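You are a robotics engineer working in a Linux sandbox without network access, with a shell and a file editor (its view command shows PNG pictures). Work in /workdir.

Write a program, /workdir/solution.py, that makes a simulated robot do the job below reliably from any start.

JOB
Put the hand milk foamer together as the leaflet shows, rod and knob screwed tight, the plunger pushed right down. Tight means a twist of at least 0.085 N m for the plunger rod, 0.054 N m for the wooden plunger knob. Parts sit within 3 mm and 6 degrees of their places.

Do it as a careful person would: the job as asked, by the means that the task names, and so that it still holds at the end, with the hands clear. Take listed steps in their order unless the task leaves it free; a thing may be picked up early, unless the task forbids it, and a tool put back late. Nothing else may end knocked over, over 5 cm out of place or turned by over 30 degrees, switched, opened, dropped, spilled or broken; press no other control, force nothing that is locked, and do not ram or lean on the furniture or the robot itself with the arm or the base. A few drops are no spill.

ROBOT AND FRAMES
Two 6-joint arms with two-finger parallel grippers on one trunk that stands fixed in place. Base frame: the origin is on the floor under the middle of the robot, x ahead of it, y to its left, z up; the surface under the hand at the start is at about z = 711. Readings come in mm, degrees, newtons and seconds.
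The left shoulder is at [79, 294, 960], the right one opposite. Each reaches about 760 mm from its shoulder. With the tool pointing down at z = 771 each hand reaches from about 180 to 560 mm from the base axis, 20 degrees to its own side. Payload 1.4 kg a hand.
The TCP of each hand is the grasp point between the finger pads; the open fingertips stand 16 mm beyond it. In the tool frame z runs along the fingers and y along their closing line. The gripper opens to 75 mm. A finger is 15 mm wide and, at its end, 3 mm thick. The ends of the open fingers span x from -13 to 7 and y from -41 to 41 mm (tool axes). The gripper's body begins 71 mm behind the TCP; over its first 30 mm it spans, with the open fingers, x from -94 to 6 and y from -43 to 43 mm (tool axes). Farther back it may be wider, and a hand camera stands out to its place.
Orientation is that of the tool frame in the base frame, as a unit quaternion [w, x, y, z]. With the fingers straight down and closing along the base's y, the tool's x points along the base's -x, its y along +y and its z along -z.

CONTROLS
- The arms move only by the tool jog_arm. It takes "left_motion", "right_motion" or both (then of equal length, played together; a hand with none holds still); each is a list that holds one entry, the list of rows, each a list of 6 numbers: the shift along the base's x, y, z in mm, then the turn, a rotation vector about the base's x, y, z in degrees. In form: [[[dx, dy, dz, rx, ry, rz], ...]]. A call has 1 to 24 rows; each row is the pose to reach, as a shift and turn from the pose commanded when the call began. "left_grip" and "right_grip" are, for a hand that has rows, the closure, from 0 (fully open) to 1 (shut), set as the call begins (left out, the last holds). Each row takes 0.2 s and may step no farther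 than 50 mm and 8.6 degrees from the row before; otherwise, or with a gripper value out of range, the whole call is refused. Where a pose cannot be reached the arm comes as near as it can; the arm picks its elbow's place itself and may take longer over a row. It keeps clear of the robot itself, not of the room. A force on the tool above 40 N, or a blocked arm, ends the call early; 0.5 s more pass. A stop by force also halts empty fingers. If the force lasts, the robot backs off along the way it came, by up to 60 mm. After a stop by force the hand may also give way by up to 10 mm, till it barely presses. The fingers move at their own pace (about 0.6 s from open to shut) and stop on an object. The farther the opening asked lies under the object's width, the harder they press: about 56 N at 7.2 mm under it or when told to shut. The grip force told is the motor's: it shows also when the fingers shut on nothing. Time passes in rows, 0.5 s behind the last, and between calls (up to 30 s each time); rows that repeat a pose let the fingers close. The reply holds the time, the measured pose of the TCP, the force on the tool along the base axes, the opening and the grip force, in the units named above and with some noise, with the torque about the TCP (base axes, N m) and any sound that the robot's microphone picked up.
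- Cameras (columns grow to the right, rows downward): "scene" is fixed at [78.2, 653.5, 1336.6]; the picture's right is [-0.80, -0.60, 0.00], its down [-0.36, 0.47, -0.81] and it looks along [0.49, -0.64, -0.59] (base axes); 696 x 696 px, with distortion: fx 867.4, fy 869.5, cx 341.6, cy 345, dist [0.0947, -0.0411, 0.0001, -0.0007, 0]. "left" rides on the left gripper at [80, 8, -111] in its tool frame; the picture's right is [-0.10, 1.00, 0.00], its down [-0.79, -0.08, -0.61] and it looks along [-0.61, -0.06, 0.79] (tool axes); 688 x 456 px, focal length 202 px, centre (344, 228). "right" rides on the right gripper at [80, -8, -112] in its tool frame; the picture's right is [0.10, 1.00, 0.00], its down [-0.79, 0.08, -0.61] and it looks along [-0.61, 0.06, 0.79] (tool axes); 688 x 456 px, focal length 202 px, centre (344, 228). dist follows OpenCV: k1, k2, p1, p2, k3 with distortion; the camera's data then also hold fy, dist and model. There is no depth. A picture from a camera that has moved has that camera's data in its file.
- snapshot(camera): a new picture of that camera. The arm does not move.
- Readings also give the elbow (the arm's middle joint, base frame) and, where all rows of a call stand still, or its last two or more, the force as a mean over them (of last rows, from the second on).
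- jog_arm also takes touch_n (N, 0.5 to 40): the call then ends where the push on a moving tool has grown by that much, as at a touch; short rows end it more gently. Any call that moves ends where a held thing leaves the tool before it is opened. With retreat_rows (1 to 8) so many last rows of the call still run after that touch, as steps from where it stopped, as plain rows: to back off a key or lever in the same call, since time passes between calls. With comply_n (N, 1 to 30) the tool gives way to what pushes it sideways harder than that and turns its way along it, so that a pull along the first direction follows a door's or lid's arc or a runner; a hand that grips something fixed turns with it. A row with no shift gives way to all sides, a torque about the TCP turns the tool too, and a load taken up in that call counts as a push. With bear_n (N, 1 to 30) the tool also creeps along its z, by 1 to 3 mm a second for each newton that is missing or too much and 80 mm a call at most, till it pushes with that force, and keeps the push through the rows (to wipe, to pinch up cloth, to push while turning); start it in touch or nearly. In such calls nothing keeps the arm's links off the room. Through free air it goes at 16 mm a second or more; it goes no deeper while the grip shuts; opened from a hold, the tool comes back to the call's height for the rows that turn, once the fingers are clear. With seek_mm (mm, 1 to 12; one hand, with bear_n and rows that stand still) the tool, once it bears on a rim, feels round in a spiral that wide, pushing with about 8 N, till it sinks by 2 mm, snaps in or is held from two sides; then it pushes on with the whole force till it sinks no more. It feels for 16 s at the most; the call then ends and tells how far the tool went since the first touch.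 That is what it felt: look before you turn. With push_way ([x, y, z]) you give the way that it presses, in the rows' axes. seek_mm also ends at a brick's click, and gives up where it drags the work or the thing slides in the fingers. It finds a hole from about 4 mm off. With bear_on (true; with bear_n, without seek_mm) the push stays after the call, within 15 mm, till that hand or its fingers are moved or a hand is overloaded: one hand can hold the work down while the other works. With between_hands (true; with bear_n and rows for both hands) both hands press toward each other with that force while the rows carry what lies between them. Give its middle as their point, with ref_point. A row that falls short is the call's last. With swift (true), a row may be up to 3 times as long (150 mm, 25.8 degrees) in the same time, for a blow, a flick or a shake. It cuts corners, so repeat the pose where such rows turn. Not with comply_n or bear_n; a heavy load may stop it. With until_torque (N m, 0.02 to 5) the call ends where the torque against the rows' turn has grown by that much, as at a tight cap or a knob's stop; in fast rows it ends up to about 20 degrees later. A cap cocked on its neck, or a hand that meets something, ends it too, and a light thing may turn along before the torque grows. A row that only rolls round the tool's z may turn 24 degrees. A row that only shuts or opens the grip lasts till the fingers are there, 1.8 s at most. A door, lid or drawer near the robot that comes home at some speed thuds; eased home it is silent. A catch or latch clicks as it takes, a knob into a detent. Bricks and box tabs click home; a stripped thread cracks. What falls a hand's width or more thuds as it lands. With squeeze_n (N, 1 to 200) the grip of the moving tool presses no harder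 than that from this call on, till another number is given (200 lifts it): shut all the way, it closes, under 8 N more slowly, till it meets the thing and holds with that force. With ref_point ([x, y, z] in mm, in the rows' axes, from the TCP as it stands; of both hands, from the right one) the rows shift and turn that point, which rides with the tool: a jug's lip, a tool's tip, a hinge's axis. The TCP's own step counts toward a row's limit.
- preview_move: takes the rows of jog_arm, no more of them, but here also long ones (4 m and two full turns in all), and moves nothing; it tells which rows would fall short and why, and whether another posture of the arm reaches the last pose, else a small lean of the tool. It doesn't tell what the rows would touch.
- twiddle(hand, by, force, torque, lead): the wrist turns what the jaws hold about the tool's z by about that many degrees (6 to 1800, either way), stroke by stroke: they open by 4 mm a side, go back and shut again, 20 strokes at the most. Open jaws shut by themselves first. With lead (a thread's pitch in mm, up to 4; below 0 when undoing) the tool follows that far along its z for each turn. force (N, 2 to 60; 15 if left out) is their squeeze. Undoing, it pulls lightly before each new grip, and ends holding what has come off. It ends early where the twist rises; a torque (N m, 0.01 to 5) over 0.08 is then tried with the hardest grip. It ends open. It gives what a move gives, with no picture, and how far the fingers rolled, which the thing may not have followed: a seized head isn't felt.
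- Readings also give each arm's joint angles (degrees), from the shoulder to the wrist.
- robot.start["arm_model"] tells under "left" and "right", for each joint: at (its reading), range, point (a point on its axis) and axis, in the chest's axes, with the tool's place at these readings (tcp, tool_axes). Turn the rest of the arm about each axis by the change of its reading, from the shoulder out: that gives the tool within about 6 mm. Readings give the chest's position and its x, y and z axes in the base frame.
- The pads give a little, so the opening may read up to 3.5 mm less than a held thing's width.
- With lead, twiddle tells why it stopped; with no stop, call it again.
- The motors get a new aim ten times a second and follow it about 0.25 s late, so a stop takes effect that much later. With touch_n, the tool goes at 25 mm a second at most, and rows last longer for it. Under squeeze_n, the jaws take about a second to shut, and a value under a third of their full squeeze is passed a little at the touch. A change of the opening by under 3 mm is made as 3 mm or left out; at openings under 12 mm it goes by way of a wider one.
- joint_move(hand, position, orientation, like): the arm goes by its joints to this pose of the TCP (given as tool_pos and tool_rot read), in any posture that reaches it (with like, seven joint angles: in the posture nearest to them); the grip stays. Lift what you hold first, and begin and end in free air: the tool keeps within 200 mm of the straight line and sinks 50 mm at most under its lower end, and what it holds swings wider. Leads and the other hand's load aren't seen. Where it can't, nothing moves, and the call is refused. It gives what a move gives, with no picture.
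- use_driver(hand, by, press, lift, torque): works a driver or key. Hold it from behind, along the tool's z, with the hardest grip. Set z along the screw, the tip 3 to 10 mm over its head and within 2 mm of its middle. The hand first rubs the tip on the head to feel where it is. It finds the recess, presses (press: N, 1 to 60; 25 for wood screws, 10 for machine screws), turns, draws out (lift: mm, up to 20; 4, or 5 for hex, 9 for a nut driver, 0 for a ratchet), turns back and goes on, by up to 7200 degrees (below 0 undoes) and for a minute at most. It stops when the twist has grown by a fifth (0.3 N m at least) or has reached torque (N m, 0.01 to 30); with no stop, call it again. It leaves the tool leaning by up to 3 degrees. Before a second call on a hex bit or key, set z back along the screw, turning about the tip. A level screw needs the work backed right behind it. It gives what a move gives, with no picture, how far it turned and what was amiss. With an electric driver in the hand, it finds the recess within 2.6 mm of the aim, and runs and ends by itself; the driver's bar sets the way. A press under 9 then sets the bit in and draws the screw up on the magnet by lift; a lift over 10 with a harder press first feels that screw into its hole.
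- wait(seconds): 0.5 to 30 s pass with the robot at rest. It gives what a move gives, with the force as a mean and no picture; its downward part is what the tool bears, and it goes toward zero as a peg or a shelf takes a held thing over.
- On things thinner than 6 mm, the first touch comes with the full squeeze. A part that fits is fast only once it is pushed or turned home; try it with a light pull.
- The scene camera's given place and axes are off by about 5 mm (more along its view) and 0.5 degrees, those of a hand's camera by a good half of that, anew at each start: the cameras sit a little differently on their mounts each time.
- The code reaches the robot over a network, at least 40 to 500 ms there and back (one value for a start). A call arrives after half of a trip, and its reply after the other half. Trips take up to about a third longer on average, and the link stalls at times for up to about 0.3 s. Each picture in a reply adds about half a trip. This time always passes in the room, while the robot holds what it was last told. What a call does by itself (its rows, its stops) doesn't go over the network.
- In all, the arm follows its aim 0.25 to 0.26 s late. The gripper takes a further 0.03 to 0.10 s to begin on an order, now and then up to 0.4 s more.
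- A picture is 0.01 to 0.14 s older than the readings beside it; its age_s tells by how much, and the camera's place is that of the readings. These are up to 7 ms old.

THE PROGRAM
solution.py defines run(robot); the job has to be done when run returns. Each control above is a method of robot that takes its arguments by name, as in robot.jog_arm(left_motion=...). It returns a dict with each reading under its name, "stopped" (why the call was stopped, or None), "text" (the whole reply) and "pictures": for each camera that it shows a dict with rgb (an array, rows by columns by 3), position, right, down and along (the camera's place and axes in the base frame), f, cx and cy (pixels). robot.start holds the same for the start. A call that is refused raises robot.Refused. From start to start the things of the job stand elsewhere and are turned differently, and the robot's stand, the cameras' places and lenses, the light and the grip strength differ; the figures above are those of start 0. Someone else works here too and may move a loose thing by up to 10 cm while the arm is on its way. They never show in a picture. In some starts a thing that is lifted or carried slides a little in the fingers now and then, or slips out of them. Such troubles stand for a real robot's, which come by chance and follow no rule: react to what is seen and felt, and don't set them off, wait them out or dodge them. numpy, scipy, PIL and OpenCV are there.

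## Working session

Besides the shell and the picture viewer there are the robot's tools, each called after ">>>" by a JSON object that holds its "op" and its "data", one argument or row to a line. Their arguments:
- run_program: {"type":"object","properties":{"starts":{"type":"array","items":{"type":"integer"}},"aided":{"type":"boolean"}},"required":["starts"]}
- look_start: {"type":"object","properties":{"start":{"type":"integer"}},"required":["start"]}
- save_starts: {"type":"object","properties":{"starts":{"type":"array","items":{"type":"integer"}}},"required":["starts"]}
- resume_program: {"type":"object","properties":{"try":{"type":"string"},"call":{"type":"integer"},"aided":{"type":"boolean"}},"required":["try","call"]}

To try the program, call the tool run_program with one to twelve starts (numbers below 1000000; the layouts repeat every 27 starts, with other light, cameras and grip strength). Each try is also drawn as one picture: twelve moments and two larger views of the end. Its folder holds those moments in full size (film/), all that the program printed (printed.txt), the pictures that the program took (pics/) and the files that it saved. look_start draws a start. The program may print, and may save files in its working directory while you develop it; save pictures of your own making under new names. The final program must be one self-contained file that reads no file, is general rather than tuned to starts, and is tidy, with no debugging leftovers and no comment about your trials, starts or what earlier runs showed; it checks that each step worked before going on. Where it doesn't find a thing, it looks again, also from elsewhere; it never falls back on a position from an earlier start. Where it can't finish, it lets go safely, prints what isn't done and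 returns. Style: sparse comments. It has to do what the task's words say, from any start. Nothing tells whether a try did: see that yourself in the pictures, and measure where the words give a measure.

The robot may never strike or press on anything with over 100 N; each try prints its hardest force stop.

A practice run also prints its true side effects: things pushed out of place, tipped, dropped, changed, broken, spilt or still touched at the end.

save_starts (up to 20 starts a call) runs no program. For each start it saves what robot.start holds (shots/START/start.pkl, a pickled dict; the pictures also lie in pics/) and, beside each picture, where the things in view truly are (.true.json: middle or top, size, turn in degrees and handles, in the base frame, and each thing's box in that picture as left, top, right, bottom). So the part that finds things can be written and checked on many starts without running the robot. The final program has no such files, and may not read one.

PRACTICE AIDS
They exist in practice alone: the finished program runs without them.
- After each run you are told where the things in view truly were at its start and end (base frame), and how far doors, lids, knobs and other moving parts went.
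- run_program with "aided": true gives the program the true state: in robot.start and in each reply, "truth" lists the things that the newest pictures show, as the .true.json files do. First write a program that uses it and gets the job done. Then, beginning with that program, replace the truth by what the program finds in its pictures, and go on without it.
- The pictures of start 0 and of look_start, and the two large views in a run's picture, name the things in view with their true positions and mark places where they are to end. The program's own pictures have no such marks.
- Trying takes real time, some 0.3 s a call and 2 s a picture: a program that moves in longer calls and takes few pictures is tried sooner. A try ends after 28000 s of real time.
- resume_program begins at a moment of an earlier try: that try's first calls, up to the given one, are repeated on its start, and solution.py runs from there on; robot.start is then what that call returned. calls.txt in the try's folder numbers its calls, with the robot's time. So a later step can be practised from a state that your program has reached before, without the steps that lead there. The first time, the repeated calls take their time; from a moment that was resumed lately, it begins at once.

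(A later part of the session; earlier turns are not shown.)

```bash
cd /workdir; cat src/b_vision.py
```

```text
# ---------------------------------------------------------------- pictures

FINGER_INNER = np.array([[-5.88, 0, 13.5], [-10.59, 0, 8.5], [-18.94, 0, -1.5], [-28.35, 0, -16.5], [-38.11, 0, -31.5],
                         [-48.91, 0, -46.5]])
FINGER_OUTER = np.array([[6.5, 2.9, 12.5], [6.5, 4.54, 3.5], [6.5, 7.18, -11.5], [6.5, 13.33, -26.5],
                         [6.5, 19.66, -41.5], [6.5, 23.69, -51.5]])
FINGER_HULL = np.vstack([FINGER_INNER, FINGER_OUTER,
                         [[-6, 0, 15], [6.5, 0, 15], [6.5, 3, 15], [6.5, 0, -62], [6.5, 26, -58], [-60, 0, -58]]])
PALM_HULL = box_points((-94, -2), (-44, 44), (-61, -88))
MOTOR_HULL = box_points((-44, -14), (-27, 27), (-90, -200))


def both_fingers(points, width):
    one = points + [0, width / 2, 0]
    return one, one * [1, -1, 1]


def finger_outline(width):
    rows = []
    for number, chain in enumerate(both_fingers(FINGER_INNER, width) + both_fingers(FINGER_OUTER, width)):
        for a, b in zip(chain, chain[1:]):
            rows += [[*(a + t * (b - a)), *unit(b - a), number] for t in (np.arange(6) + 0.5) / 6]
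    return np.array(rows)


def sample(image, u):
    u = u.astype(np.float32)
    values = cv2.remap(image, u[..., 0], u[..., 1], cv2.INTER_CUBIC, borderMode=cv2.BORDER_REPLICATE)
    return values.reshape(*u.shape[:2], -1)


def edge_maps(image, cap):
    """How much like an edge each pixel looks, for eight directions."""
    gx, gy = (cv2.Sobel(image, -1, i, 1 - i, scale=0.125).reshape(image.shape) for i in (1, 0))
    xx, xy, yy = (np.einsum('ijk,ijk->ij', a, b) for a, b in ((gx, gx), (gx, gy), (gy, gy)))
    maps = []
    for az in np.arange(8) * np.pi / 8:
        c, s = float(np.cos(az)), float(np.sin(az))
        e = c * c * xx + 2 * c * s * xy + s * s * yy
        maps.append(e / (e + cap * cap))
    maps = np.array(maps)
    return maps - 0.8 * np.roll(maps, 4, 0)


class Picture:
    def __init__(self, shot):
        self.rgb = shot['rgb']
        self.f, self.centre = shot['f'], np.array([shot['cx'], shot['cy']]) - 0.5
        self.size = np.array(self.rgb.shape[1::-1])
        level = np.percentile(self.rgb[::4, ::4], 85)
        self.tone = (170 * ((self.rgb.astype(np.float32) + 4) / level) ** 0.7).astype(np.float32)
        self.soft = cv2.GaussianBlur(self.tone, (0, 0), 0.6)
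        self.tint = 7 * cv2.GaussianBlur(self.tone[..., 2] - self.tone[..., 0], (0, 0), 1.0)[..., None]
        self.noise = 0.6 + 0.33 * np.median(np.abs(cv2.Laplacian(self.tone[:200, :, 1], -1)))
        self.maps, self.camera = {}, None
        self.free = np.ones(self.rgb.shape[:2], np.uint8)

    def edges(self, clear, blur):
        if (clear, blur) not in self.maps:
            self.maps[clear, blur] = (np.array([cv2.GaussianBlur(m, (0, 0), blur) for m in self.edges(clear, 0)])
                                      if blur else edge_maps(self.tint if clear else self.soft, 8))
        return self.maps[clear, blur]

    def paint(self, name):
        """How well each pixel has that colour."""
        if 'colour' not in self.maps:
            rgb = cv2.GaussianBlur(self.rgb.astype(np.float32), (0, 0), 0.6) + 3
            pixels = rgb[::3, ::3].reshape(-1, 3)
            pale = pixels[np.argsort(pixels.min(1))[int(0.8 * len(pixels)):int(0.95 * len(pixels))]]
            self.maps['colour'] = np.log(rgb / np.median(pale, 0)) @ np.float32([[1, 0, 0], [-1, -1, 1], [0, 1, 0]])
        if name not in self.maps:
            colour, (low, high) = self.maps['colour'], np.float32(PAINTS[name])
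            inside = np.minimum(colour - low, high - colour) / np.float32([0.06, 0.06, 0.4])
            self.maps[name] = np.clip(0.5 + inside, 0, 1).min(2)
        return self.maps[name]

    def project(self, X):
        return X[..., :2] / np.maximum(X[..., 2:], 1.0) * self.f + self.centre

    def at(self, image, u, *index):
        col, row = (np.clip(u[..., i] + 0.5, 0, self.size[i] - 1).astype(int) for i in (0, 1))
        return image[(*index, row, col)]

    def shows(self, X):
        return (X[..., 2] > 20) & (self.at(self.free, self.project(X)) > 0)

    def without(self, hulls):
        """The mask of free pixels, less the convex hulls of some point sets."""
        free = self.free.copy()
        for hull in hulls:
            u = np.clip(self.project(hull), -2000, 2000)
            cv2.fillConvexPoly(free, cv2.convexHull(np.int32(np.round(u))), 0)
        return cv2.erode(free, np.ones((3, 3)), borderValue=0)

    def mask_hand(self, mount, width):
        hulls = both_fingers(FINGER_HULL, width) + (PALM_HULL, MOTOR_HULL)
        self.free = cv2.erode(self.without(carry(inverse(mount), hull) for hull in hulls), np.ones((3, 3)))

    def rate(self, edges, dots, shifts, free):
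        """How well edges (their number is 1 on glass) and coloured dots fit at each shift, and the share in view."""
        def gather(rows, image, *index):
            u = self.project(np.float32(rows[:, :3]) + np.float32(shifts)[:, None])
            shown = self.at(free, u)
            return np.sum(shown * self.at(image, u, *index), 1), shown.sum(1)

        along = self.project(edges[:, :3] + 0.01 * edges[:, 3:6]) - self.project(edges[:, :3])
        turn = np.round(np.arctan2(along[:, 0], -along[:, 1]) / np.pi * 8).astype(int) % 8
        total, count = np.zeros(len(shifts)), np.zeros(len(shifts))
        for clear in np.unique(edges[:, 6]):
            pick = edges[:, 6] == clear
            value, shown = gather(edges[pick], self.edges(bool(clear), 0.8), turn[pick])
            total, count = total + value, count + shown
        score, paints = np.maximum(total, 0) / np.maximum(count, 0.4 * len(edges) + 1), np.unique(dots[:, 6])
        for number in paints:
            name = list(PAINTS)[int(number)]
            value, shown = gather(dots[dots[:, 6] == number], self.paint(name))
            floor = 0.15 * (name == 'glass')
            score *= (floor + (1 - floor) * (value + 1) / (shown + 2)) ** (1 / len(paints))
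        return score, count / max(len(edges), 1)

    def find_edges(self, u, n, contour, reach, clear):
        """The offset along n to the likeliest edge or thin line near each point, and its strength over the noise."""
        s = np.arange(-reach - 2, reach + 2.01, 0.5)
        along, line = n[:, ::-1] * [-1, 1], contour < 0
        apart = np.sum(np.square(u[:, None] - u), 2)
        pool = np.exp(-apart / (40 if clear else 10)) * (contour[:, None] == contour) * (n @ n.T > 0.7)
        pool /= pool.sum(1, keepdims=True)

        def strips(image):
            values = sum(sample(image, (u + k * along)[:, None] + s[:, None] * n[:, None]) for k in (-0.6, 0.6)) / 2
            return np.tensordot(pool, values, 1)

        strip = strips(self.tint if clear else self.soft)
        g = norm(strip[:, 4:-2] - strip[:, 2:-4], axis=2)
        if line.any():
            grey = strips(self.soft)[line].mean(2)
            dip = np.minimum(grey[:, :-6], grey[:, 6:]) * 0.5 + (grey[:, :-6] + grey[:, 6:]) * 0.25 - grey[:, 3:-3]
            g[line] = 4 * np.maximum(dip, 0)
        g /= self.noise
        s = s[3:-3]
        peak = (g[:, 1:-1] >= g[:, :-2]) & (g[:, 1:-1] > g[:, 2:])
        score = peak * g[:, 1:-1] ** 0.7 * np.exp(-0.5 * (s[1:-1] / (0.6 * reach)) ** 2)
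        j, i = score.argmax(1) + 1, np.arange(len(u))
        a, b, c = g[i, j - 1], g[i, j], g[i, j + 1]
        found = score.max(1) > 0
        return (s[j] + 0.25 * (a - c) / np.minimum(a - 2 * b + c, -1e-6)) * found, b * found

    def match(self, rows, middle, S, clear=False, floor=0.12):
        """Fits edges (camera frame) whose shift and turn about middle have the covariance S.

        Gives the best shift and turn, the cost (H, g) that the picture puts on them, and the share of edges found."""
        X, T, contour = rows[:, :3], rows[:, 3:6], rows[:, 6]
        line = contour < 0
        slack = np.where(clear & ~line, 2.0, 1.0)

        def view(e):
            R = rot(e[3:])
            Y = (X - middle) @ R.T + middle + e[:3]
            u = self.project(Y)
            n = unit(self.project(Y + 0.01 * T @ R.T) - u)[:, ::-1] * [-1, 1]
            d = self.f / Y[:, 2:] * np.c_[n, -np.sum(n * Y[:, :2], 1) / Y[:, 2]]
            return u, n, np.c_[d, RAD * np.cross(Y - middle - e[:3], d)]

        e, spread = np.zeros(6), S
        u, n, A = view(e)
        turn = np.round(np.arctan2(n[:, 1], n[:, 0]) / np.pi * 8).astype(int) % 8
        few = np.flatnonzero(~line)
        few = few[::1 + len(few) // 140]
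        for _ in range(3):
            values, vectors = np.linalg.eigh(spread)
            root = vectors * np.sqrt(np.maximum(values, 0))
            values, vectors = np.linalg.eigh(root.T @ A.T @ A @ root / len(A))
            pixels, ways = np.sqrt(np.maximum(values, 1e-9)), root @ vectors
            if pixels[-1] < 0.45 or len(few) < 10:
                break
            step = next(s for s in 0.7 * 1.2 ** np.arange(40) if np.prod(2 * (3.2 * pixels // s) + 1) < 9000)
            grid = np.array(list(itertools.product(*(np.arange(-(3.2 * p // step), 3.2 * p // step + 1) * step / p
                                                     for p in pixels))))
            grid = grid[norm(grid, axis=1) < 3.6]
            E = e + grid @ ways.T
            Y = X[few] + E[:, None, :3] + RAD * np.cross(E[:, None, 3:], X[few] - middle)
            score = self.at(self.edges(clear, 0 if step < 1 else int(min(step + 0.5, 4))), self.project(Y), turn[few])
            score = score.mean(1)
            e = E[np.argmax(score - 0.006 * score.max() * np.sum(grid ** 2, 1))]
            if step < 1:
                break
            spread = ways * np.minimum(1, 0.6 * step / pixels) ** 2 @ ways.T
        for reach in (2.5, 2.0, 1.5, 1.5):
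            u, n, A = view(e)
            off, strength = self.find_edges(u, n, contour, reach, clear)
            sd = slack * np.hypot(0.45, 4 / (strength + 1e-3))
            w = (strength > 2) / (1 + (off / (0.3 * reach * slack)) ** 2) ** 2 / sd ** 2
            outward = np.sign(np.sum(n * (u - u.mean(0)), 1)) * ~line
            B = np.c_[A, n, outward]
            H, g = B.T @ (w[:, None] * B), B.T @ (w * (off + A @ e))
            K = H[:6, 6:] @ np.linalg.inv(H[6:, 6:] + np.diag(1 / np.square([floor, floor, 0.6 if clear else 0.2])))
            H, g = H[:6, :6] - K @ H[6:, :6], g[:6] - K @ g[6:]
            e = S @ np.linalg.solve(np.eye(6) + H @ S, g)
        u, n, _ = view(e)
        off, strength = self.find_edges(u, n, contour, 2.0, clear)
        return e, H, g, np.mean((np.abs(off) < 0.75 * slack) & (strength > 3))

    def room_turn(self, R, S):
        """The turn that lines the camera's axes R up with the room's straight edges, and its covariance."""
        grey = np.clip(self.tone.mean(2), 0, 255).astype(np.uint8)
        lines = cv2.createLineSegmentDetector(cv2.LSD_REFINE_STD, 0.8).detect(grey)[0]
        lines = np.zeros((0, 4)) if lines is None else lines.reshape(-1, 4)
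        middle, half = (lines[:, :2] + lines[:, 2:]) / 2, (lines[:, 2:] - lines[:, :2]) / 2
        keep = (norm(half, axis=1) > 11) & (self.at(self.free, middle) > 0)
        middle, half = (middle[keep] - self.centre) / self.f, half[keep]
        length = 2 * norm(half, axis=1)

        def miss(turn):
            axes = (rot(turn) @ R)[None]
            d = unit(axes[..., :2] - middle[:, None] * axes[..., 2:])
            return half[:, None, 0] * d[..., 1] - half[:, None, 1] * d[..., 0]

        spans = [np.arange(-n, n + 1) * 1.5 for n in np.minimum(3 * np.sqrt(np.diag(S)), 10) // 1.5]
        turn = np.array(max(itertools.product(*spans), key=lambda t: length @ np.exp(
            -0.5 * (np.abs(miss(t)).min(1) / (length / 2) / RAD) ** 2)))
        for slack in (1.2, 0.8, 0.5, 0.3, 0.2, 0.2):
            r = miss(turn)
            pick = np.arange(len(r)), np.abs(r).argmin(1)
            J = np.stack([(miss(turn + 0.01 * d) - r)[pick] / 0.01 for d in np.eye(3)], 1)
            sd = np.hypot(0.1 + 0.5 / np.sqrt(length), slack * RAD * length / 4)
            w = 1 / sd ** 2 / (1 + (r[pick] / sd / 2) ** 2) ** 2
            H = J.T @ (w[:, None] * J) + np.eye(3) / 25
            turn = turn - np.linalg.solve(H, J.T @ (w * r[pick]))
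        return turn, 4 * np.linalg.inv(H) + 0.12 ** 2 * np.eye(3)
```

```bash
cd /workdir; cat src/c_arm.py
```

```text
# ---------------------------------------------------------------- the arms

LINKS = np.array([[20, 0, 0], [0, 0, 264], [245, 0, 60], [74, 0, 0], [0, 0, 0], [166.3, 0, -44]], float)
FLANGE = np.array([[0, 0, 1], [0, 1, 0], [-1, 0, 0]], float)
LOWEST = np.array([-140, -80, 30, -85, 5, -116])
HIGHEST = np.array([165, 114, 170, 85, 175, 116])
FRICTION = np.array([0.23, 0.9, 0.32, 0.18, 0.3, 0.25])
COARSENESS = np.array([0.8, 0.1, 0.8, 0.1, 0.1, 0.04])
STIFFNESS = np.array([80, 80, 80, 10, 10, 10]) * RAD
OFFSET_DOUBT = np.array([0.5, 0.5, 0.5, 3.5, 2.5, 2.5])
SAG = np.array([0, 0.04, 0.02, 0.4, 0.7, 0])
PLAY = np.array([0.1, 0, 0, 0.04, 0.05, 0])
PLAY_DOUBT = np.array([0.05, 0, 0, 0.04, 0.04, 0])
BORNE = np.triu(np.ones((6, 5)), -1) * [1.2, 0.9, 0.4, 0.35, 0.6] * 9.81e-3
DAMPING = 0.01
STRAIGHT = 13.8
FULL_WIDTH = 75.0
WANDER = np.array([0.05, 0.04, 0.04, 0.07, 0.06, 0.1, 0.35, 0.35, 0.35])


class Arm:
    """One arm: its nominal kinematics, the errors on top of them as learnt from pictures, and plain moves."""

    def __init__(self, robot, belief, side):
        self.robot, self.belief, self.side = robot, belief, side
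        self.sign = s = 1 if side == 'left' else -1
        self.shoulder = np.round(robot.start['chest position']) + [60, 300 * s, 0]
        self.axes = np.array([[0, 0, -s], [0, 1, 0], [0, 1, 0], [0, 1, 0], [0, 0, s], [-s, 0, 0]], float)
        along = unit(np.array([-0.609, -0.0597 * s, 0.7909]))
        right = unit(np.array([-0.0975 * s, 0.9952, 0]))
        right = unit(right - along * (right @ along))
        self.told_mount = frame([80, 7.8 * s, -110.9], np.c_[right, np.cross(along, right), along])
        self.mount = self.told_mount
        self.joint_slot = belief.add(np.c_[OFFSET_DOUBT, [0.12] * 6, [0.12] * 6, 0.3 * SAG, PLAY_DOUBT].ravel())
        self.base_slot = belief.add([30, 30, 30, 0.2, 0.2, 0.4, 1.5, 1.5, 1.5])
        self.tool_slot = belief.add([0.8, 0.4, 1.0, 0.2, 0.2, 0.2])
        belief.x[self.joint_slot] = np.c_[np.zeros((6, 3)), SAG, PLAY].ravel()
        belief.x[self.base_slot][3:6] = 0.2 * s, -0.45, 0
        belief.x[self.tool_slot][3:] = 0.07, -0.19, 0
        self.wander_slot = belief.add(WANDER)
        self.q, self.lag, self.width, self.force = None, 0.0, FULL_WIDTH, np.zeros(3)
        self.lead = np.array([-FRICTION, FRICTION])
        self.read(robot.start)
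        self.aim = self.nominal(self.q)
        belief.update(self.jacobian(self.aim[:3, 3])[:3], np.eye(3) / 5 ** 2, np.zeros(3))

    def chain(self, q):
        p, R, points, axes = self.shoulder, np.eye(3), [], []
        for axis, link, angle in zip(self.axes, LINKS, q - [0, 0, 90, 0, 90, 0]):
            points.append(p)
            axes.append(R @ axis)
            R = R @ rot(axis * angle)
            p = p + R @ link
        return frame(p, R @ FLANGE), np.array(points), np.array(axes)

    def nominal(self, q):
        return self.chain(q)[0]

    def joints(self, T):
        """The readings for a nominal pose, or None."""
        R, s = T[:3, :3], self.sign
        wrist = T[:3, 3] - R @ [44, 0, 166.3] - self.shoulder
        az = np.arctan2(wrist[1], wrist[0]) / RAD
        Q = rot([0, 0, -az]) @ R
        pitch = (np.arctan2(-Q[2, 2], Q[0, 2]) / RAD + 90) % 360 - 90
        yaw = np.arcsin(np.clip(Q[1, 2], -1, 1)) / RAD
        M = (rot([0, pitch, 0]) @ rot([0, 0, yaw])).T @ Q
        out = np.hypot(wrist[0], wrist[1]) - 20 - 74 * np.cos(pitch * RAD)
        up = wrist[2] + 74 * np.sin(pitch * RAD)
        upper, fore, span = 264.0, np.hypot(245, 60), np.hypot(out, up)
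        if not upper - fore < span < upper + fore:
            return None
        q2 = 90 - (np.arctan2(up, out) + np.arccos((upper ** 2 + span ** 2 - fore ** 2) / (2 * upper * span))) / RAD
        q3 = 180 + (np.arctan2(60, 245) - np.arccos((upper ** 2 + fore ** 2 - span ** 2) / (2 * upper * fore))) / RAD
        return np.array([-s * az, q2, q3, pitch - q2 - q3 + 90, 90 + s * yaw, -s * np.arctan2(M[2, 1], M[1, 1]) / RAD])

    def error_terms(self, q):
        """What each joint's error depends on: its angle, its load and its play, and a seeming shift of the whole arm."""
        T, points, axes = self.chain(q)
        centres = np.vstack([(points[1:4] + points[2:5]) / 2, points[4] + np.outer([30, 90], T[:3, 2])])
        lever = BORNE @ centres - BORNE.sum(1)[:, None] * points
        load = lever[:, 0] * axes[:, 1] - lever[:, 1] * axes[:, 0]
        terms = np.c_[np.ones(6), np.sin(q * RAD), np.cos(q * RAD), load, np.r_[self.lag, np.tanh(load[1:] / 0.03)]]
        J = np.c_[np.cross(axes, T[:3, 3] - points) / 1000, axes]
        return terms, J @ np.linalg.inv(J.T @ J + DAMPING ** 2 * np.eye(6))[:, :3] / 1000 / RAD

    def bend(self, q):
        """The part of the joints' errors that grows as the elbow straightens; it follows the posture only slowly."""
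        return self.error_terms(q)[1] @ self.belief.x[self.base_slot][:3]

    def true_chain(self, q):
        x, (terms, give) = self.belief.x, self.error_terms(q)
        wander, base, tool = x[self.wander_slot], x[self.base_slot], x[self.tool_slot]
        q = q + np.sum(terms * x[self.joint_slot].reshape(terms.shape), 1) + wander[:6] + give @ base[:3]
        T, points, axes = self.chain(q)
        B = shifted(turned(np.eye(4), rot(base[3:6]), self.shoulder), base[6:] + wander[6:])
        return B @ T @ frame(tool[:3], rot(tool[3:])), carry(B, points), axes @ B[:3, :3].T

    def pose(self, q=None):
        return self.true_chain(self.q if q is None else q)[0]

    def camera(self):
        return self.pose() @ self.mount

    def jacobian(self, at):
        (T, points, axes), (terms, give) = self.true_chain(self.q), self.error_terms(self.q)
        each = np.c_[RAD * np.cross(axes, at - points), axes].T
        J = np.zeros((6, len(self.belief.x)))
        J[:, self.joint_slot] = (each[:, :, None] * terms).reshape(6, -1)
        J[:, self.base_slot] = np.c_[each @ give, twist_map(np.eye(3), self.shoulder, at)[:, 3:], np.eye(6, 3)]
        J[:, self.tool_slot] = twist_map(T[:3, :3], T[:3, 3], at)
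        J[:, self.wander_slot] = np.c_[each, np.eye(6, 3)]
        return J

    def solve(self, T, within=0.05):
        """The readings at which the tool truly has the pose T, or None."""
        guess = T @ inverse(self.pose()) @ self.nominal(self.q)
        if self.joints(guess) is None:
            guess = shifted(guess, 45 * unit(self.shoulder - T[:3, 3]))
        for _ in range(10):
            q = self.joints(guess)
            if q is None or np.any((q < LOWEST - 10) | (q > HIGHEST + 10)):
                return None
            error = inverse(self.pose(q)) @ T
            if norm(error[:3, 3]) + 3 * norm(rotvec(error[:3, :3])) < within:
                sound = np.all((q > LOWEST) & (q < HIGHEST)) and abs(self.bend(q)[2]) < 0.55 * (q[2] - STRAIGHT)
                return q if sound else None
            guess = guess @ error
        return None

    def moved_to(self, q):
        if self.q is not None:
            change = np.abs(q - self.q)
            keep = np.exp(-np.r_[change[:6] / 25 + change.sum() / 300, [change.sum() / 150] * 3] - 0.002)
            self.belief.fade(self.wander_slot, keep, WANDER * np.sqrt(1 - keep ** 2))
            self.lag = float(np.clip(self.lag - (q - self.q)[0] / PLAY[0], -1, 1))
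            self.belief.fade(self.wander_slot, 1.0, np.eye(9)[0] * min(0.06, 0.015 + 0.02 * change.sum()))
        self.q = q

    def read(self, reply):
        s = self.side
        q = np.delete(reply[s + '_joint angles'], 2)
        T, points, axes = self.chain(q)
        J = RAD * np.cross(axes, T[:3, 3] - points)
        self.moved_to(q + J @ np.linalg.solve(J.T @ J + 3 * np.eye(3), reply[s + '_tool_pos'] - T[:3, 3]))
        self.width = reply[s + '_gripper_width']
        self.force = np.array(reply.get(s + '_mean force', reply[s + '_wrist_force']))
        self.torque = np.array(reply[s + '_torque'])

    def picture(self, shot=None):
        shot = shot or self.robot.snapshot(camera=self.side)['pictures'][self.side]
        picture = Picture(shot)
        picture.mask_hand(self.mount, self.width)
        return picture

    def send(self, aims, width=None, **options):
        """Commands a list of joint aims, one a row, in as many calls as it takes."""
        if width is not None:
            options[self.side + '_grip'] = float(np.clip(1 - width / FULL_WIDTH, 0, 1))
        poses, last = [], self.aim
        for q in aims:
            T = self.nominal(q)
            shift, turn = T[:3, 3] - last[:3, 3], rotvec(T[:3, :3] @ last[:3, :3].T)
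            count = int(max(norm(shift) / 45, norm(turn) / 8.2) / (3 if options.get('swift') else 1)) + 1
            poses += [frame(last[:3, 3] + shift * k / count, rot(turn * k / count) @ last[:3, :3])
                      for k in range(1, count + 1)]
            last = T
        while poses:
            size = 24
            while any(norm(rotvec(T[:3, :3] @ self.aim[:3, :3].T)) > 170 for T in poses[:size]):
                size -= 1
            part, poses = poses[:size], poses[size:]
            rows = [[*map(float, T[:3, 3] - self.aim[:3, 3]), *map(float, rotvec(T[:3, :3] @ self.aim[:3, :3].T))]
                    for T in part]
            reply = self.robot.jog_arm(**{self.side + '_motion': [rows]}, **options)
            self.read(reply)
            self.aim = part[-1]
            if reply['stopped']:
                self.aim = self.nominal(self.q)
                return reply
        return reply

    def leading(self, way):
        """How far each joint's aim has to lie ahead for it to move that way (-1 to 1) against its friction."""
        return self.lead.mean(0) + way * (self.lead[1] - self.lead[0]) / 2

    def pressing(self, q, force):
        """How far the aims have to lie from the posture q for the tool to press straight down with that force."""
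        if not force:
            return 0.0
        T, points, axes = self.true_chain(q)
        return -force * np.cross(axes, T[:3, 3] - points)[:, 2] / 1000 / STIFFNESS

    def follow(self, waypoints, step=30.0, turn=6.0, press=0.0, rest=True, **options):
        """Moves through joint waypoints and comes to rest."""
        path = [self.q]
        for q in waypoints:
            a, b = self.nominal(path[-1]), self.nominal(q)
            count = int(max(norm(b[:3, 3] - a[:3, 3]) / step, np.abs(q - path[-1]).max() / turn,
                            np.abs(self.bend(q) - self.bend(path[-1])).max() / 0.5)) + 1
            path += list(np.linspace(path[-1], q, count + 1)[1:])
        aims, way = [], np.zeros(6)
        for a, b in zip(path, path[1:]):
            way = np.clip(way + 25 * (b - a), -1, 1)
            aims.append(b + self.leading(way) + self.pressing(b, press))
        eased = aims[-1] + self.leading(0.3 * way) - self.leading(way)
        return self.send(aims + ([aims[-1]] * 3 + [eased] if rest else []), **options)

    def lean(self, before, after, **options):
        """Changes the force with which the tool presses down, where it stands."""
        forces = np.linspace(before, after, 2 + int(abs(after - before) / 4))[1:]
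        return self.send([self.q + self.leading(0) + self.pressing(self.q, f) for f in forces], **options)

    def nudge(self, change, learn=True, **options):
        """Moves the joints by a little, and learns their friction from where they stop."""
        start, way = self.q, np.sign(change) * (np.abs(change) > 0.02)
        aims = [start + change * t + self.leading(way * u) for t, u in ((0, 0.8), (0.4, 1), (0.8, 1), (1, 1), (1, 1), (1, 1))]
        reply = self.send(aims + [start + change + self.leading(0.3 * way)], **options)
        for j in np.flatnonzero(way * learn):
            self.lead[int(way[j] > 0), j] += 0.35 * np.clip((start + change - self.q)[j], -0.3, 0.3)
        return reply

    def inch(self, at, shift, turn=(0, 0, 0), **options):
        """Shifts a point by a few millimetres, with the joints that do so most finely."""
        weight = np.array([1, 1, 0.5, 0.2, 0.2, 0])
        A = self.rates(at) * weight[:, None]
        change = np.linalg.solve(A.T @ A + np.diag(COARSENESS ** 2), A.T @ (np.r_[shift, turn] * weight))
        change[[0, 2]] *= np.abs(change[[0, 2]]) > 0.2
        free, fixed = [1, 3, 4, 5], A[:, [0, 2]] @ change[[0, 2]]
        A = A[:, free]
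        change[free] = np.linalg.solve(A.T @ A + np.diag(COARSENESS[free] ** 2), A.T @ (np.r_[shift, turn] * weight - fixed))
        return self.nudge(change, **options)

    def rates(self, at):
        """The shift of a point and the turn for one degree of each joint, as columns."""
        _, points, axes = self.true_chain(self.q)
        return np.c_[RAD * np.cross(axes, at - points), axes].T

    def line(self, T, start=None, step=10.0):
        """Joint waypoints along the straight line to the true pose T, or None."""
        A = self.pose() if start is None else start
        shift, turn = T[:3, 3] - A[:3, 3], rotvec(T[:3, :3] @ A[:3, :3].T)
        count = int(max(norm(shift) / step, norm(turn) / 8)) + 1
        path = [self.solve(frame(A[:3, 3] + shift * k / count, rot(turn * k / count) @ A[:3, :3]))
                for k in range(1, count + 1)]
        return None if any(q is None for q in path) else path

    def slide(self, T, step=10.0, **options):
        path = self.line(T, step=max(step, 4))
        if path is None:
            raise Trouble(f'the {self.side} arm cannot reach')
        return self.follow(path, step + 0.5, **options)

    def grip(self, width, **options):
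        q = self.joints(self.aim)
        return self.send([q], width, **options)
```

```bash
cd /workdir; cat src/d_world.py
```

```text
# ---------------------------------------------------------------- the table and what is on it

FOUND = 0.42
SEEN = 0.12
FINGER_SKIN = np.array([[5 + a * (back - 5), b * thick * (1 - 0.4 * a), z]
                        for z, back, thick in ((16, -7, 3), (6, -16, 4.5), (-6, -25, 7), (-18, -32, 10), (-30, -40, 15),
                                               (-42, -48, 20), (-54, -75, 25), (-64, -94, 25))
                        for a in (0, 0.33, 0.67, 1) for b in (0, 1)])
PALM_SKIN = np.vstack([box_points(np.linspace(-94, 6, 8), np.linspace(-46, 46, 7), (-62, -96)),
                       box_points((-74, -44, -14), (-30, 0, 30), (-125, -160, -200)),
                       box_points((10, 30, 50), (-10, 10), (-114,)),
                       box_points((68, 96), (-20, 0, 20), (-104, -130))])


class World:
    def __init__(self, robot):
        self.robot, self.belief = robot, Belief()
        self.arms = [Arm(robot, self.belief, side) for side in ('left', 'right')]
        self.left, self.right = self.arms
        self.things = {name: Body(self.belief, name, shape) for name, shape in SHAPES.items()}
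        self.fixtures = {}
        self.front, self.back, self.left_end = 300.0, 740.0, 460.0

    def __getitem__(self, name):
        return self.things[name]

    def present(self):
        return [b for b in self.things.values() if b.known and b.root().known]

    def group(self, body):
        return [b for b in self.present() if b.rides_on(body)]

    def gaps(self, body, spots):
        """The room left round a thing if it stood at each of these spots."""
        solids = [(b.shape, b.pose()) for b in self.present() if not b.rides_on(body)] + list(self.fixtures.values())
        return np.min([np.full(len(spots), 500.0)] + [shape.distance(carry(inverse(T), spots + h * UP))
                       for shape, T in solids for h in (5, 25, 60)], 0) - body.shape.radius

    def calibrate(self, arm, pictures):
        """Finds how the camera truly sits on the hand, from the fingers in several pictures laid over each other."""
        blend = Picture({'rgb': np.mean([p.rgb for p in pictures], 0), 'f': pictures[0].f,
                         'cx': pictures[0].centre[0] + 0.5, 'cy': pictures[0].centre[1] + 0.5})
        rows = carry_rows(inverse(arm.told_mount), finger_outline(arm.width))
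        e = blend.match(rows, np.zeros(3), np.diag(np.square([3, 3, 3, 0.25, 0.25, 0.25])))[0]
        arm.mount = arm.told_mount @ inverse(frame(e[:3], rot(e[3:])))

    def take_room(self, arm, picture):
        def doubt():
            J = arm.jacobian(np.zeros(3))[3:]
            return J, J @ self.belief.P @ J.T

        J, S = doubt()
        R = arm.camera()[:3, :3]
        turn, noise = picture.room_turn(R, S)
        if turn @ np.linalg.solve(S + noise, turn) > 20:
            return
        H, R = np.linalg.inv(noise), rot(turn) @ R
        if norm(turn) > 1:
            self.belief.update(J, H, H @ turn, narrow=False)
        self.belief.update(doubt()[0], H, H @ rotvec(R @ arm.camera()[:3, :3].T))

    def snap(self, arm, picture=None):
        """Takes a picture, or one taken at the present posture, and works out the camera's pose for it."""
        picture = picture or arm.picture()
        self.take_room(arm, picture)
        picture.camera = arm.camera()
        return picture

    @staticmethod
    def unhidden(rows, eye, solids):
        for shape, T in solids:
            X, spot = carry(inverse(T), rows[:, :3]), carry(inverse(T), eye)
            ray, middle = unit(X - spot), shape.height / 2 * UP - spot
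            near = norm(np.cross(ray, middle), axis=1) < np.hypot(shape.radius, shape.height / 2)
            if near.any():
                near[near] = shape.hides(X[near], spot)
                rows = rows[~near]
        return rows

    def edges_of(self, body, T, camera, picture, others):
        """The edges of a thing at the pose T that the picture should show, in the camera's frame."""
        eye = carry(inverse(T), camera[:3, 3])
        rows = carry_rows(T, body.shape.outline(eye, max(0.8, 2 * norm(eye - body.shape.height / 2 * UP) / picture.f)))
        solids = [(b.shape, pose) for b, pose in others if b is not body and not b.shape.clear]
        shown = self.unhidden(rows[picture.shows(carry(inverse(camera), rows[:, :3]))], camera[:3, 3], solids)
        return carry_rows(inverse(camera), shown), len(shown) / max(len(rows), 1)

    def template(self, picture, solids):
        """The edges and coloured dots of shapes at their poses, in the camera's frame; none from behind glass."""
        eye, edges, dots = picture.camera[:3, 3], [], []
        for i, (shape, T) in enumerate(solids):
            spot, others = carry(inverse(T), eye), solids[:i] + solids[i + 1:]
            rows = shape.outline(spot, np.clip(3 * norm(spot) / picture.f, 2, shape.radius / 2 + 2))
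            rows = rows[rows[:, 6] >= 0]
            rows[:, 6] = shape.clear
            edges.append(self.unhidden(carry_rows(T, rows), eye, others))
            dots.append(self.unhidden(carry_rows(T, shape.patches(spot)), eye, others))
        edges, dots = (carry_rows(inverse(picture.camera), np.vstack(rows)) for rows in (edges, dots))
        return edges[::1 + len(edges) // 200], dots

    def mask(self, picture, body):
        """The pixels in which a standing thing is not confused with others."""
        drums = [carry(inverse(picture.camera) @ b.pose(), drum) for b in self.present()
                 if not b.rides_on(body) and not b.shape.clear for drum in b.shape.skin()]
        return picture.without(X for X in drums if X[:, 2].min() > 20)

    def rate(self, picture, body, move, shifts, free):
        """How well a thing, with all that is on it, would fit if it were moved and then shifted by each of shifts."""
        edges, dots = self.template(picture, [(b.shape, move @ b.pose()) for b in self.group(body)])
        return picture.rate(edges, dots, shifts @ picture.camera[:3, :3], free)

    def track(self, picture, body):
        """Looks for a thing round its believed pose, as it may slide in the fingers or be dragged on the table.
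        Gives the score there, or None if it is out of view."""
        if body.parent:
            tool, span, free = body.parent.pose(), np.arange(-12, 12.1, 1.2), picture.free
            shifts, pivot = box_points(span, [0], span) @ tool[:3, :3].T, carry(tool, [0, 0, 10])
            angles = np.arange(-36, 37, 3.0)
            moves = [turned(np.eye(4), rot(angle * tool[:3, 1]), pivot) for angle in angles]
        else:
            span, free = np.arange(-16, 16.1), self.mask(picture, body)
            shifts, angles, moves = box_points(span, span, [0]), np.zeros(1), [np.eye(4)]
        score, shown = np.moveaxis([self.rate(picture, body, move, shifts, free) for move in moves], 1, 0)
        far = np.hypot(norm(shifts, axis=1), angles[:, None] / 2)
        if shown.flat[far.argmin()] < 0.15:
            return None
        i, j = np.unravel_index(np.argmax(score * (1 - far / 150)), score.shape)
        if score[i, j] > max(SEEN, 1.15 * score[far < 1.8].max()):
            body.move(shifted(moves[i], shifts[j]))
            body.loosen([1.5, 1.5, 1.5, 1, 2, 1] if body.parent else [1, 1, 0, 0, 0, 0])
        return score[i, j]

    def measure(self, arm, picture, body, others):
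        """Fits one thing in a picture. Gives the share of its edges that were found, or None if it is out of view."""
        camera, middle = arm.camera(), body.point(body.shape.height / 2)
        rows, visible = self.edges_of(body, body.pose(), camera, picture, others)
        if len(rows) < 14 or visible < 0.2:
            return None
        J = np.kron(np.eye(2), camera[:3, :3].T) @ (body.jacobian(middle) - arm.jacobian(middle))
        S = J @ self.belief.P @ J.T
        e, H, g, share = picture.match(rows, carry(inverse(camera), middle), S, body.shape.clear)
        if e @ (g - H @ e) > 30:
            share = min(share, 0.3)
        if share > FOUND:
            # A held thing looks the same in every picture, so further ones add little.
            weight = 1 / (1 + body.root().repeats) ** 2 if body.rides_on(arm) else 1
            self.belief.update(J, weight * H, weight * g)
        return share

    def look(self, arm, *restless, picture=None):
        """Takes a picture into the filter, and notes for each thing how well it was where it is believed to be."""
        picture = self.snap(arm, picture)
        for body in restless:
            body.score = self.track(picture, body)
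        others = [(b, b.pose()) for b in self.present()]
        near = [b for b, T in others if norm(T[:3, 3] - picture.camera[:3, 3]) < 480]
        near.sort(key=lambda b: (b.shape.clear, np.trace(b.doubt(arm)[:3, :3]) / b.shape.radius))
        for body, _ in others:
            body.match = None
        for body in near:
            body.match = self.measure(arm, picture, body, others)
        for body, _ in others:
            body.repeats += body.parent is arm and self.seen(body)
        picture.camera = arm.camera()
        return picture

    def seen(self, body):
        return any((b.match or 0) > FOUND for b in self.group(body))

    def clearance(self, arm, poses, width=None, ignore=(), between=()):
        """The least gap for each tool pose between the hand, with what it holds, and everything else."""
        poses = np.array(poses).reshape(-1, 4, 4)
        fingers = np.vstack(both_fingers(FINGER_SKIN, arm.width if width is None else width))
        tool = inverse(arm.pose())
        held = [carry(tool @ b.pose(), drum) for b in self.group(arm) for drum in b.shape.skin()]
        skin = np.vstack([PALM_SKIN, fingers] + held)
        X = np.einsum('nij,kj->nki', poses[:, :3, :3], skin) + poses[:, None, :3, 3]
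        gap = X[:, :len(PALM_SKIN), 2].min(1) - TABLE
        wrist, along = poses[:, :3] @ [-44, 0, -166, 1], poses[:, :3, 2]
        out = unit((wrist - arm.shoulder) * [1, 1, 0])
        knuckle = wrist - 74 * unit(out * np.sum(out * along, 1, keepdims=True) + UP * along)
        for shape, T in self.fixtures.values():
            for joint in (wrist, knuckle, knuckle - 80 * out):
                gap = np.minimum(gap, shape.distance(carry(inverse(T), joint)) - 42)
        solids = [(b.shape, b.pose(), b in between) for b in self.present() if not b.rides_on(arm) and b not in ignore]
        for shape, T, gripped in solids + [(shape, T, False) for shape, T in self.fixtures.values()]:
            Y = X[:, :len(PALM_SKIN)] if gripped else X
            gap = np.minimum(gap, shape.distance(carry(inverse(T), Y.reshape(-1, 3))).reshape(len(Y), -1).min(1))
        return gap

    def raised(self, arm, T, z):
        """The pose T lifted to the height z, and drawn in toward the shoulder as far as the reach demands."""
        inward = unit((arm.shoulder - T[:3, 3]) * [1, 1, 0])
        for pull in range(0, 160, 15):
            via = shifted(T, max(z - T[2, 3], 0) * UP + pull * inward)
            if arm.solve(via, 1) is not None:
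                return via
        return None

    def route(self, arm, start, T, z, radius):
        """Joint waypoints up from start to the height z, across (drawn in to radius, if given) and down to T."""
        rising = z > start[2, 3] + 1
        a, b = self.raised(arm, start, z) if rising else start, self.raised(arm, T, z)
        if a is None or b is None:
            return None
        turns = [b]
        if radius:
            outs = [(via[:3, 3] - arm.shoulder) * [1, 1, 0] for via in (a, b)]
            a_in, b_in = (shifted(via, unit(out) * min(radius - norm(out), 0)) for via, out in zip((a, b), outs))
            climb = b[2, 3] - a[2, 3]
            turns = [a_in, shifted(a_in, climb * UP) if climb > 0 else shifted(b_in, -climb * UP), b_in, b]
        up, down = arm.line(a, start, 20) if rising else [arm.q], arm.line(T, b, 20)
        turns = [arm.solve(via) for via in turns]
        if up is None or down is None or any(q is None for q in turns):
            return None
        return up, up[-1:] + turns, down

    def travel(self, arm, T, margin=18.0, **options):
        """Goes to the true pose T by the lowest way that is clear."""
        start, best = arm.pose(), (-np.inf, None)
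        ends = np.minimum(self.clearance(arm, [start, T]) - 3, margin)
        low, high = sorted([start[2, 3], T[2, 3]])
        for radius, z in itertools.product((None, 420, 330), np.arange(low, max(high + 80, TABLE + 330), 24)):
            route = self.route(arm, start, T, z, radius)
            if route is None:
                continue
            up, turns, down = route
            across = [arm.pose(q) for a, b in zip(turns, turns[1:])
                      for q in np.linspace(a, b, int(np.abs((b - a) * [4, 3, 3, 2, 2, 1]).max() / 6) + 2)]
            steps = norm(np.diff([P[:3, 3] for P in across], axis=0), axis=1) + 1
            along = np.r_[0, np.cumsum(steps)]
            need = np.minimum(margin, np.minimum(ends[0] + along / 3, ends[1] + (along[-1] - along) / 3))
            gap = self.clearance(arm, [arm.pose(q) for q in up] + across + [arm.pose(q) for q in down])
            spare = np.min(gap - np.r_[[ends[0]] * len(up), need, [ends[1]] * len(down)])
            if spare > best[0] and gap.min() > min(4, *ends):
                best = spare, up + turns[1:] + down
            if spare >= 0:
                break
        if best[1] is None:
            raise Trouble(f'there is no clear way for the {arm.side} hand')
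        if arm.follow(best[1], **options)['stopped']:
            raise Trouble(f'the {arm.side} hand was stopped on its way')

    def park(self, arm):
        T = frame([290, 380 * arm.sign, 960], attitude(0, 10))
        if norm(arm.pose()[:3, 3] - T[:3, 3]) > 30:
            self.travel(arm, T)

    def make_room(self, arm):
        self.park(self.right if arm is self.left else self.left)

    def stances(self, arm, point, grip, rises, **how):
        """The pose grip (relative to an upright frame at point) turned to each way that is in reach and clear over
        the range of rises, as (merit, pose), best first."""
        ahead = np.arctan2(*(point - arm.shoulder)[1::-1]) / RAD + np.arctan2(*grip[:2, 1]) / RAD
        found = []
        for yaw in range(-120, 121, 10) if norm(point - arm.shoulder) < 800 else ():
            T = frame(point, rot([0, 0, ahead + yaw])) @ grip
            joints = [arm.solve(shifted(T, rise * UP), 1) for rise in rises]
            if all(q is not None for q in joints):
                room = min(np.min(np.minimum(q - LOWEST, HIGHEST - q)) for q in joints)
                found.append((min(room, 25) / 3 - abs(yaw) / 40, T))
        if not found:
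            return []
        heights = np.linspace(rises[0], rises[-1], 2 + int((rises[-1] - rises[0]) / 20))
        gaps = self.clearance(arm, [shifted(T, h * UP) for _, T in found for h in heights], **how)
        found = [(merit + min(gap, 20) / 2 - 2 * max(10 - gap, 0), T)
                 for (merit, T), gap in zip(found, gaps.reshape(len(found), -1).min(1)) if gap > 3]
        return sorted(found, key=lambda s: -s[0])
```

```bash
cd /workdir; cat src/e_finder.py; cat dev/sv.py
```

```text
# ---------------------------------------------------------------- finding things

# Two sets of poses from which the left hand sees the table: position, yaw and pitch. The right hand mirrors them.
LOOKOUTS = ((((400, 230, 960), -15, 25), ((380, 170, 960), -45, 10), ((380, 300, 960), 20, 30)),
            (((440, 300, 950), -35, 15), ((440, 90, 950), -10, 15), ((430, 160, 950), 35, 15)))
PEG_HEIGHT = 22.0
PLANT = Lathe((0, 0), (56, 0), (56, 90), (30, 90), (30, 250), (75, 250), (75, 380), (100, 380), (100, 620), (0, 620))
PEG = Lathe((0, 0), (6, 0), (6, 32), (0, 32))


class Finder:
    def __init__(self, world):
        self.world, self.calibrated = world, False

    def tour(self, lookouts):
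        """Pictures of the whole table, each with the arm and the posture that it was taken at."""
        w, views = self.world, []
        for arm in w.arms:
            w.make_room(arm)
            for (x, y, z), yaw, pitch in lookouts:
                w.travel(arm, frame([x, y * arm.sign, z], attitude(yaw * arm.sign, pitch)))
                views.append((arm, arm.q, arm.picture()))
            if not self.calibrated:
                w.calibrate(arm, [picture for owner, _, picture in views if owner is arm])
        w.park(w.right)
        self.calibrated = True
        self.replay(views, w.snap)
        return views

    def replay(self, views, use):
        now = [(arm, arm.q) for arm in self.world.arms]
        for arm, q, picture in views:
            arm.moved_to(q)
            use(arm, picture=picture)
        for arm, q in now:
            arm.moved_to(q)

    def scan(self, pictures, body, xs, ys, z):
        """The best score for a thing on a grid at the height z, and its place."""
        w = self.world
        spots = box_points(xs, ys, [z]).reshape(len(xs), len(ys), 3)
        total, weight = np.zeros((2, len(xs), len(ys)))
        for picture in pictures:
            free, (score, shown) = w.mask(picture, body), np.zeros((2, len(xs), len(ys)))
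            for i, j in itertools.product(range(0, len(xs), 30), range(0, len(ys), 30)):
                cell = np.s_[i:i + 30, j:j + 30]
                X = spots[cell].reshape(-1, 3)
                if picture.shows(carry(inverse(picture.camera), X)).any():
                    rated = w.rate(picture, body, frame(X.mean(0) - body.point()), X - X.mean(0), free)
                    score[cell], shown[cell] = np.reshape(rated, (2, *score[cell].shape))
            shown *= shown > 0.3
            total += shown * (score + cv2.dilate(score, np.ones((5, 5))) * (len(pictures) > 1))
            weight += shown
        merit = (total / np.maximum(weight, 0.6 * min(len(pictures), 3)) / min(len(pictures), 2)).ravel()
        spots = spots.reshape(-1, 3)
        if z < TABLE + 5:
            merit[w.gaps(body, spots) < -8] = 0
        return merit.max(), spots[merit.argmax()]

    def locate(self, pictures, body, xs, ys, heights, least):
        """Searches for a thing that stands upright, and puts it there if it scores well enough."""
        w, before = self.world, (body.known, body.parent, body.rest, w['handle'].known)
        body.put(None, frame([0, 0, TABLE], swing(body.pose()[:3, 2], UP) @ body.pose()[:3, :3]), np.zeros(6))
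        w['handle'].known &= body is not w['holder']
        score, spot = max((self.scan(pictures, body, xs, ys, z) for z in heights), key=lambda found: found[0])
        body.score = score
        if score < least:
            body.known, body.parent, body.rest, w['handle'].known = before
            return False
        body.put(None, frame(spot, body.rest[:3, :3]), [3, 3, 0.1 if spot[2] < TABLE + 5 else 0.5, 0.1, 0.1, 3])
        if body is w['holder']:
            self.find_handle(pictures)
        return True

    def find_handle(self, pictures):
        w, cup, handle = self.world, self.world['holder'], self.world['handle']
        handle.put(cup, frame([HANDLE_OUT, 0, 0]), [1, 0.1, 1, 0, 0, 0])
        merit = []
        for angle in range(0, 360, 30):
            move = turned(np.eye(4), rot(angle * UP), cup.point())
            shifts = np.array([(rot(a * UP) - np.eye(3)) @ (move @ handle.pose() - cup.pose())[:3, 3] for a in range(-15, 15, 2)])
            rated = [w.rate(p, handle, move, shifts, p.free) for p in pictures]
            merit += list(sum(score * shown for score, shown in rated) / (0.5 + sum(shown for _, shown in rated)))
        cup.move(turned(np.eye(4), rot((2 * np.argmax(merit) - 15) * UP), cup.point()))

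    def find_plant(self, pictures):
        spots = box_points(np.arange(450, 800, 5), np.arange(-500, 500, 5), [TABLE])
        green = count = 0
        for p in pictures:
            X = carry(inverse(p.camera), spots[:, None] + np.outer(np.arange(110, 260, 10), UP))
            green += np.sum(p.shows(X) * p.at(cv2.GaussianBlur(p.paint('green'), (0, 0), 2), p.project(X)), 1)
            count += p.shows(X).sum(1)
        merit = green / (count + 10)
        if merit.max() > 0.2:
            self.world.fixtures['plant'] = PLANT, frame(spots[merit.argmax()])

    @staticmethod
    def table_beyond(pictures, line, way):
        """How far the table top goes on from a line of points on it, till any picture shows a straight edge."""
        offsets = np.arange(-6, 130, 2.0)
        reach = offsets[-1]
        for p in pictures:
            X = carry(inverse(p.camera), line + offsets[:, None, None] * way)
            grey, shown = sample(p.soft, p.project(X)).mean(2), p.shows(X)
            for offset, step, both in zip(offsets[3:], grey[3:] - grey[:-3], shown[3:] & shown[:-3]):
                if both.sum() > 20 and np.prod(np.percentile(step[both], [30, 70])) > 2:
                    reach = min(reach, offset - 1)
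        return reach if reach < offsets[-1] else 0.0

    def find_bounds(self, pictures):
        w = self.world
        corners = np.array([b.point() + side * b.shape.radius for b in w.present() if not b.parent for side in (-1, 1)])
        (front, right, _), (back, left, _) = corners.min(0), corners.max(0)
        w.front = front - self.table_beyond(pictures, box_points([front], np.linspace(right, left, 80), [TABLE]), [-1, 0, 0])
        w.left_end = left + self.table_beyond(pictures, box_points(np.linspace(front, back, 80), [left], [TABLE]), [0, 1, 0])
        w.back = max([back] + [T[0, 3] for _, T in w.fixtures.values()])
        w.fixtures['back'] = Block([0, -600, 0], [100, 600, 300]), frame([w.back + 25, 0, TABLE], rot([0, 15, 0]))

    def find_rest(self):
        w = self.world
        black, red = (w[name].point() * [1, 1, 0] + TABLE * UP for name in ('black disc', 'red disc'))
        board = frame((black + red) / 2, swing(np.array([1.0, 0, 0]), unit(black - red)))
        w.fixtures.update({'rest': (Block([-82, -27, 0], [82, 27, 12]), board),
                           'black peg': (PEG, frame(black)), 'red peg': (PEG, frame(red))})

    def search(self, bodies):
        """Looks all over the table for things, and again from elsewhere for those not found."""
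        w = self.world
        for lookouts in LOOKOUTS:
            views = self.tour(lookouts)
            pictures = [picture for _, _, picture in views]
            if 'plant' not in w.fixtures:
                self.find_plant(pictures)
            for body in bodies:
                heights = (TABLE, TABLE + PEG_HEIGHT) if 'disc' in body.name else (TABLE,)
                if not body.known:
                    self.locate(pictures, body, np.arange(w.front, w.back, 3.0), np.arange(-480, w.left_end, 3.0), heights, 0.13)
                if body is w['stand'] and body.known and w['rod'].parent in (None, body) and not w['rod'].known:
                    w['rod'].put(body, frame(6 * UP), [0.5, 0.5, 0.3, 1.5, 1.5, 0])
            self.replay(views, w.look)
            missing = [body.name for body in bodies if not body.known]
            if not missing:
                return pictures
        raise Trouble(f'the {" and the ".join(missing)} cannot be seen standing on the table')

    def survey(self):
        w = self.world
        pictures = self.search([b for b in w.things.values() if b.name not in ('handle', 'rod')])
        self.find_bounds(pictures)
        self.find_rest()

    def find(self, body):
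        if not body.root().known:
            self.search([body.root()])

    def confirm(self, arm, body):
        """Looks at a standing thing. Raises Moved if it is not where it was, having found it again if it can."""
        w, root = self.world, body.root()
        before = root.point()
        for _ in range(2):
            picture = w.look(arm, root)
            if root.score is None or root.score > SEEN and w.seen(root):
                return picture
            root.loosen([2, 2, 0, 0, 0, 0])
        xs, ys = (np.arange(max(c - 130, low), min(c + 130, high), 2.0)
                  for c, low, high in zip(before, (w.front, -500), (w.back, w.left_end)))
        if self.locate([picture], root, xs, ys, [before[2]], 0.25):
            w.look(arm, root)
        else:
            root.known = False
        raise Moved(f'the {root.name} is not where it was')

"""offline survey test on recorded runs"""
exec(open('/workdir/dev/lv.py').read().split("\nif __na"+"me__")[0])
import pickle
def test(r):
    log,L=_pk.load(open(rundir(r)+'/log.pkl','rb')); s=int(r.split(':')[1])
    class R: pass
    robot=R(); robot.start=pickle.load(open(f'/workdir/shots/{s}/start.pkl','rb')); robot.n=0
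    w=World(robot); F=Finder(w); views=[]; truth={}
    for n,name,kw,rep in log[:15]:
        for x in rep.get('truth') or []: truth.setdefault(x['name'],x)
        if name=='jog_arm':
            for arm in w.arms: arm.read(rep)
        else:
            arm=w.left if kw['camera']=='left' else w.right; views.append((arm,arm.q,arm.picture(shot(r,n,arm.side))))
    for arm in w.arms: w.calibrate(arm,[p for a,_,p in views if a is arm])
    F.replay(views,w.snap); F.tour=lambda l:views; t0=_tm.time(); first={}
    loc=F.locate
    def locate(p,b,*a): ok=loc(p,b,*a); first[b.name]=b.point().copy(); return ok
    F.locate=locate
    try: F.survey()
    except Trouble as e: print(e)
    out=[]
    for b in w.things.values():
        T=true_pose(truth,b.name)
        out.append(f"{b.name[:3]} {b.score or 0:.2f} {norm(first.get(b.name,b.point())-T[:3,3]):.0f}>{norm(b.point()-T[:3,3]):.1f}")
    pl=np.array(truth['bamboo plant']['centre'][:2])
    print(r,' '.join(out),'| plant',w.fixtures['plant'][1][:2,3]-pl,'front %.0f left %.0f'%(w.front-pl[0]+250,w.left_end-pl[1]-487),'t%.0f'%(_tm.time()-t0),flush=True)
    return w,views
if __name__=='__main__':
    for s in sys.argv[2].split(','): test(f'{sys.argv[1]}:{s}')
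```

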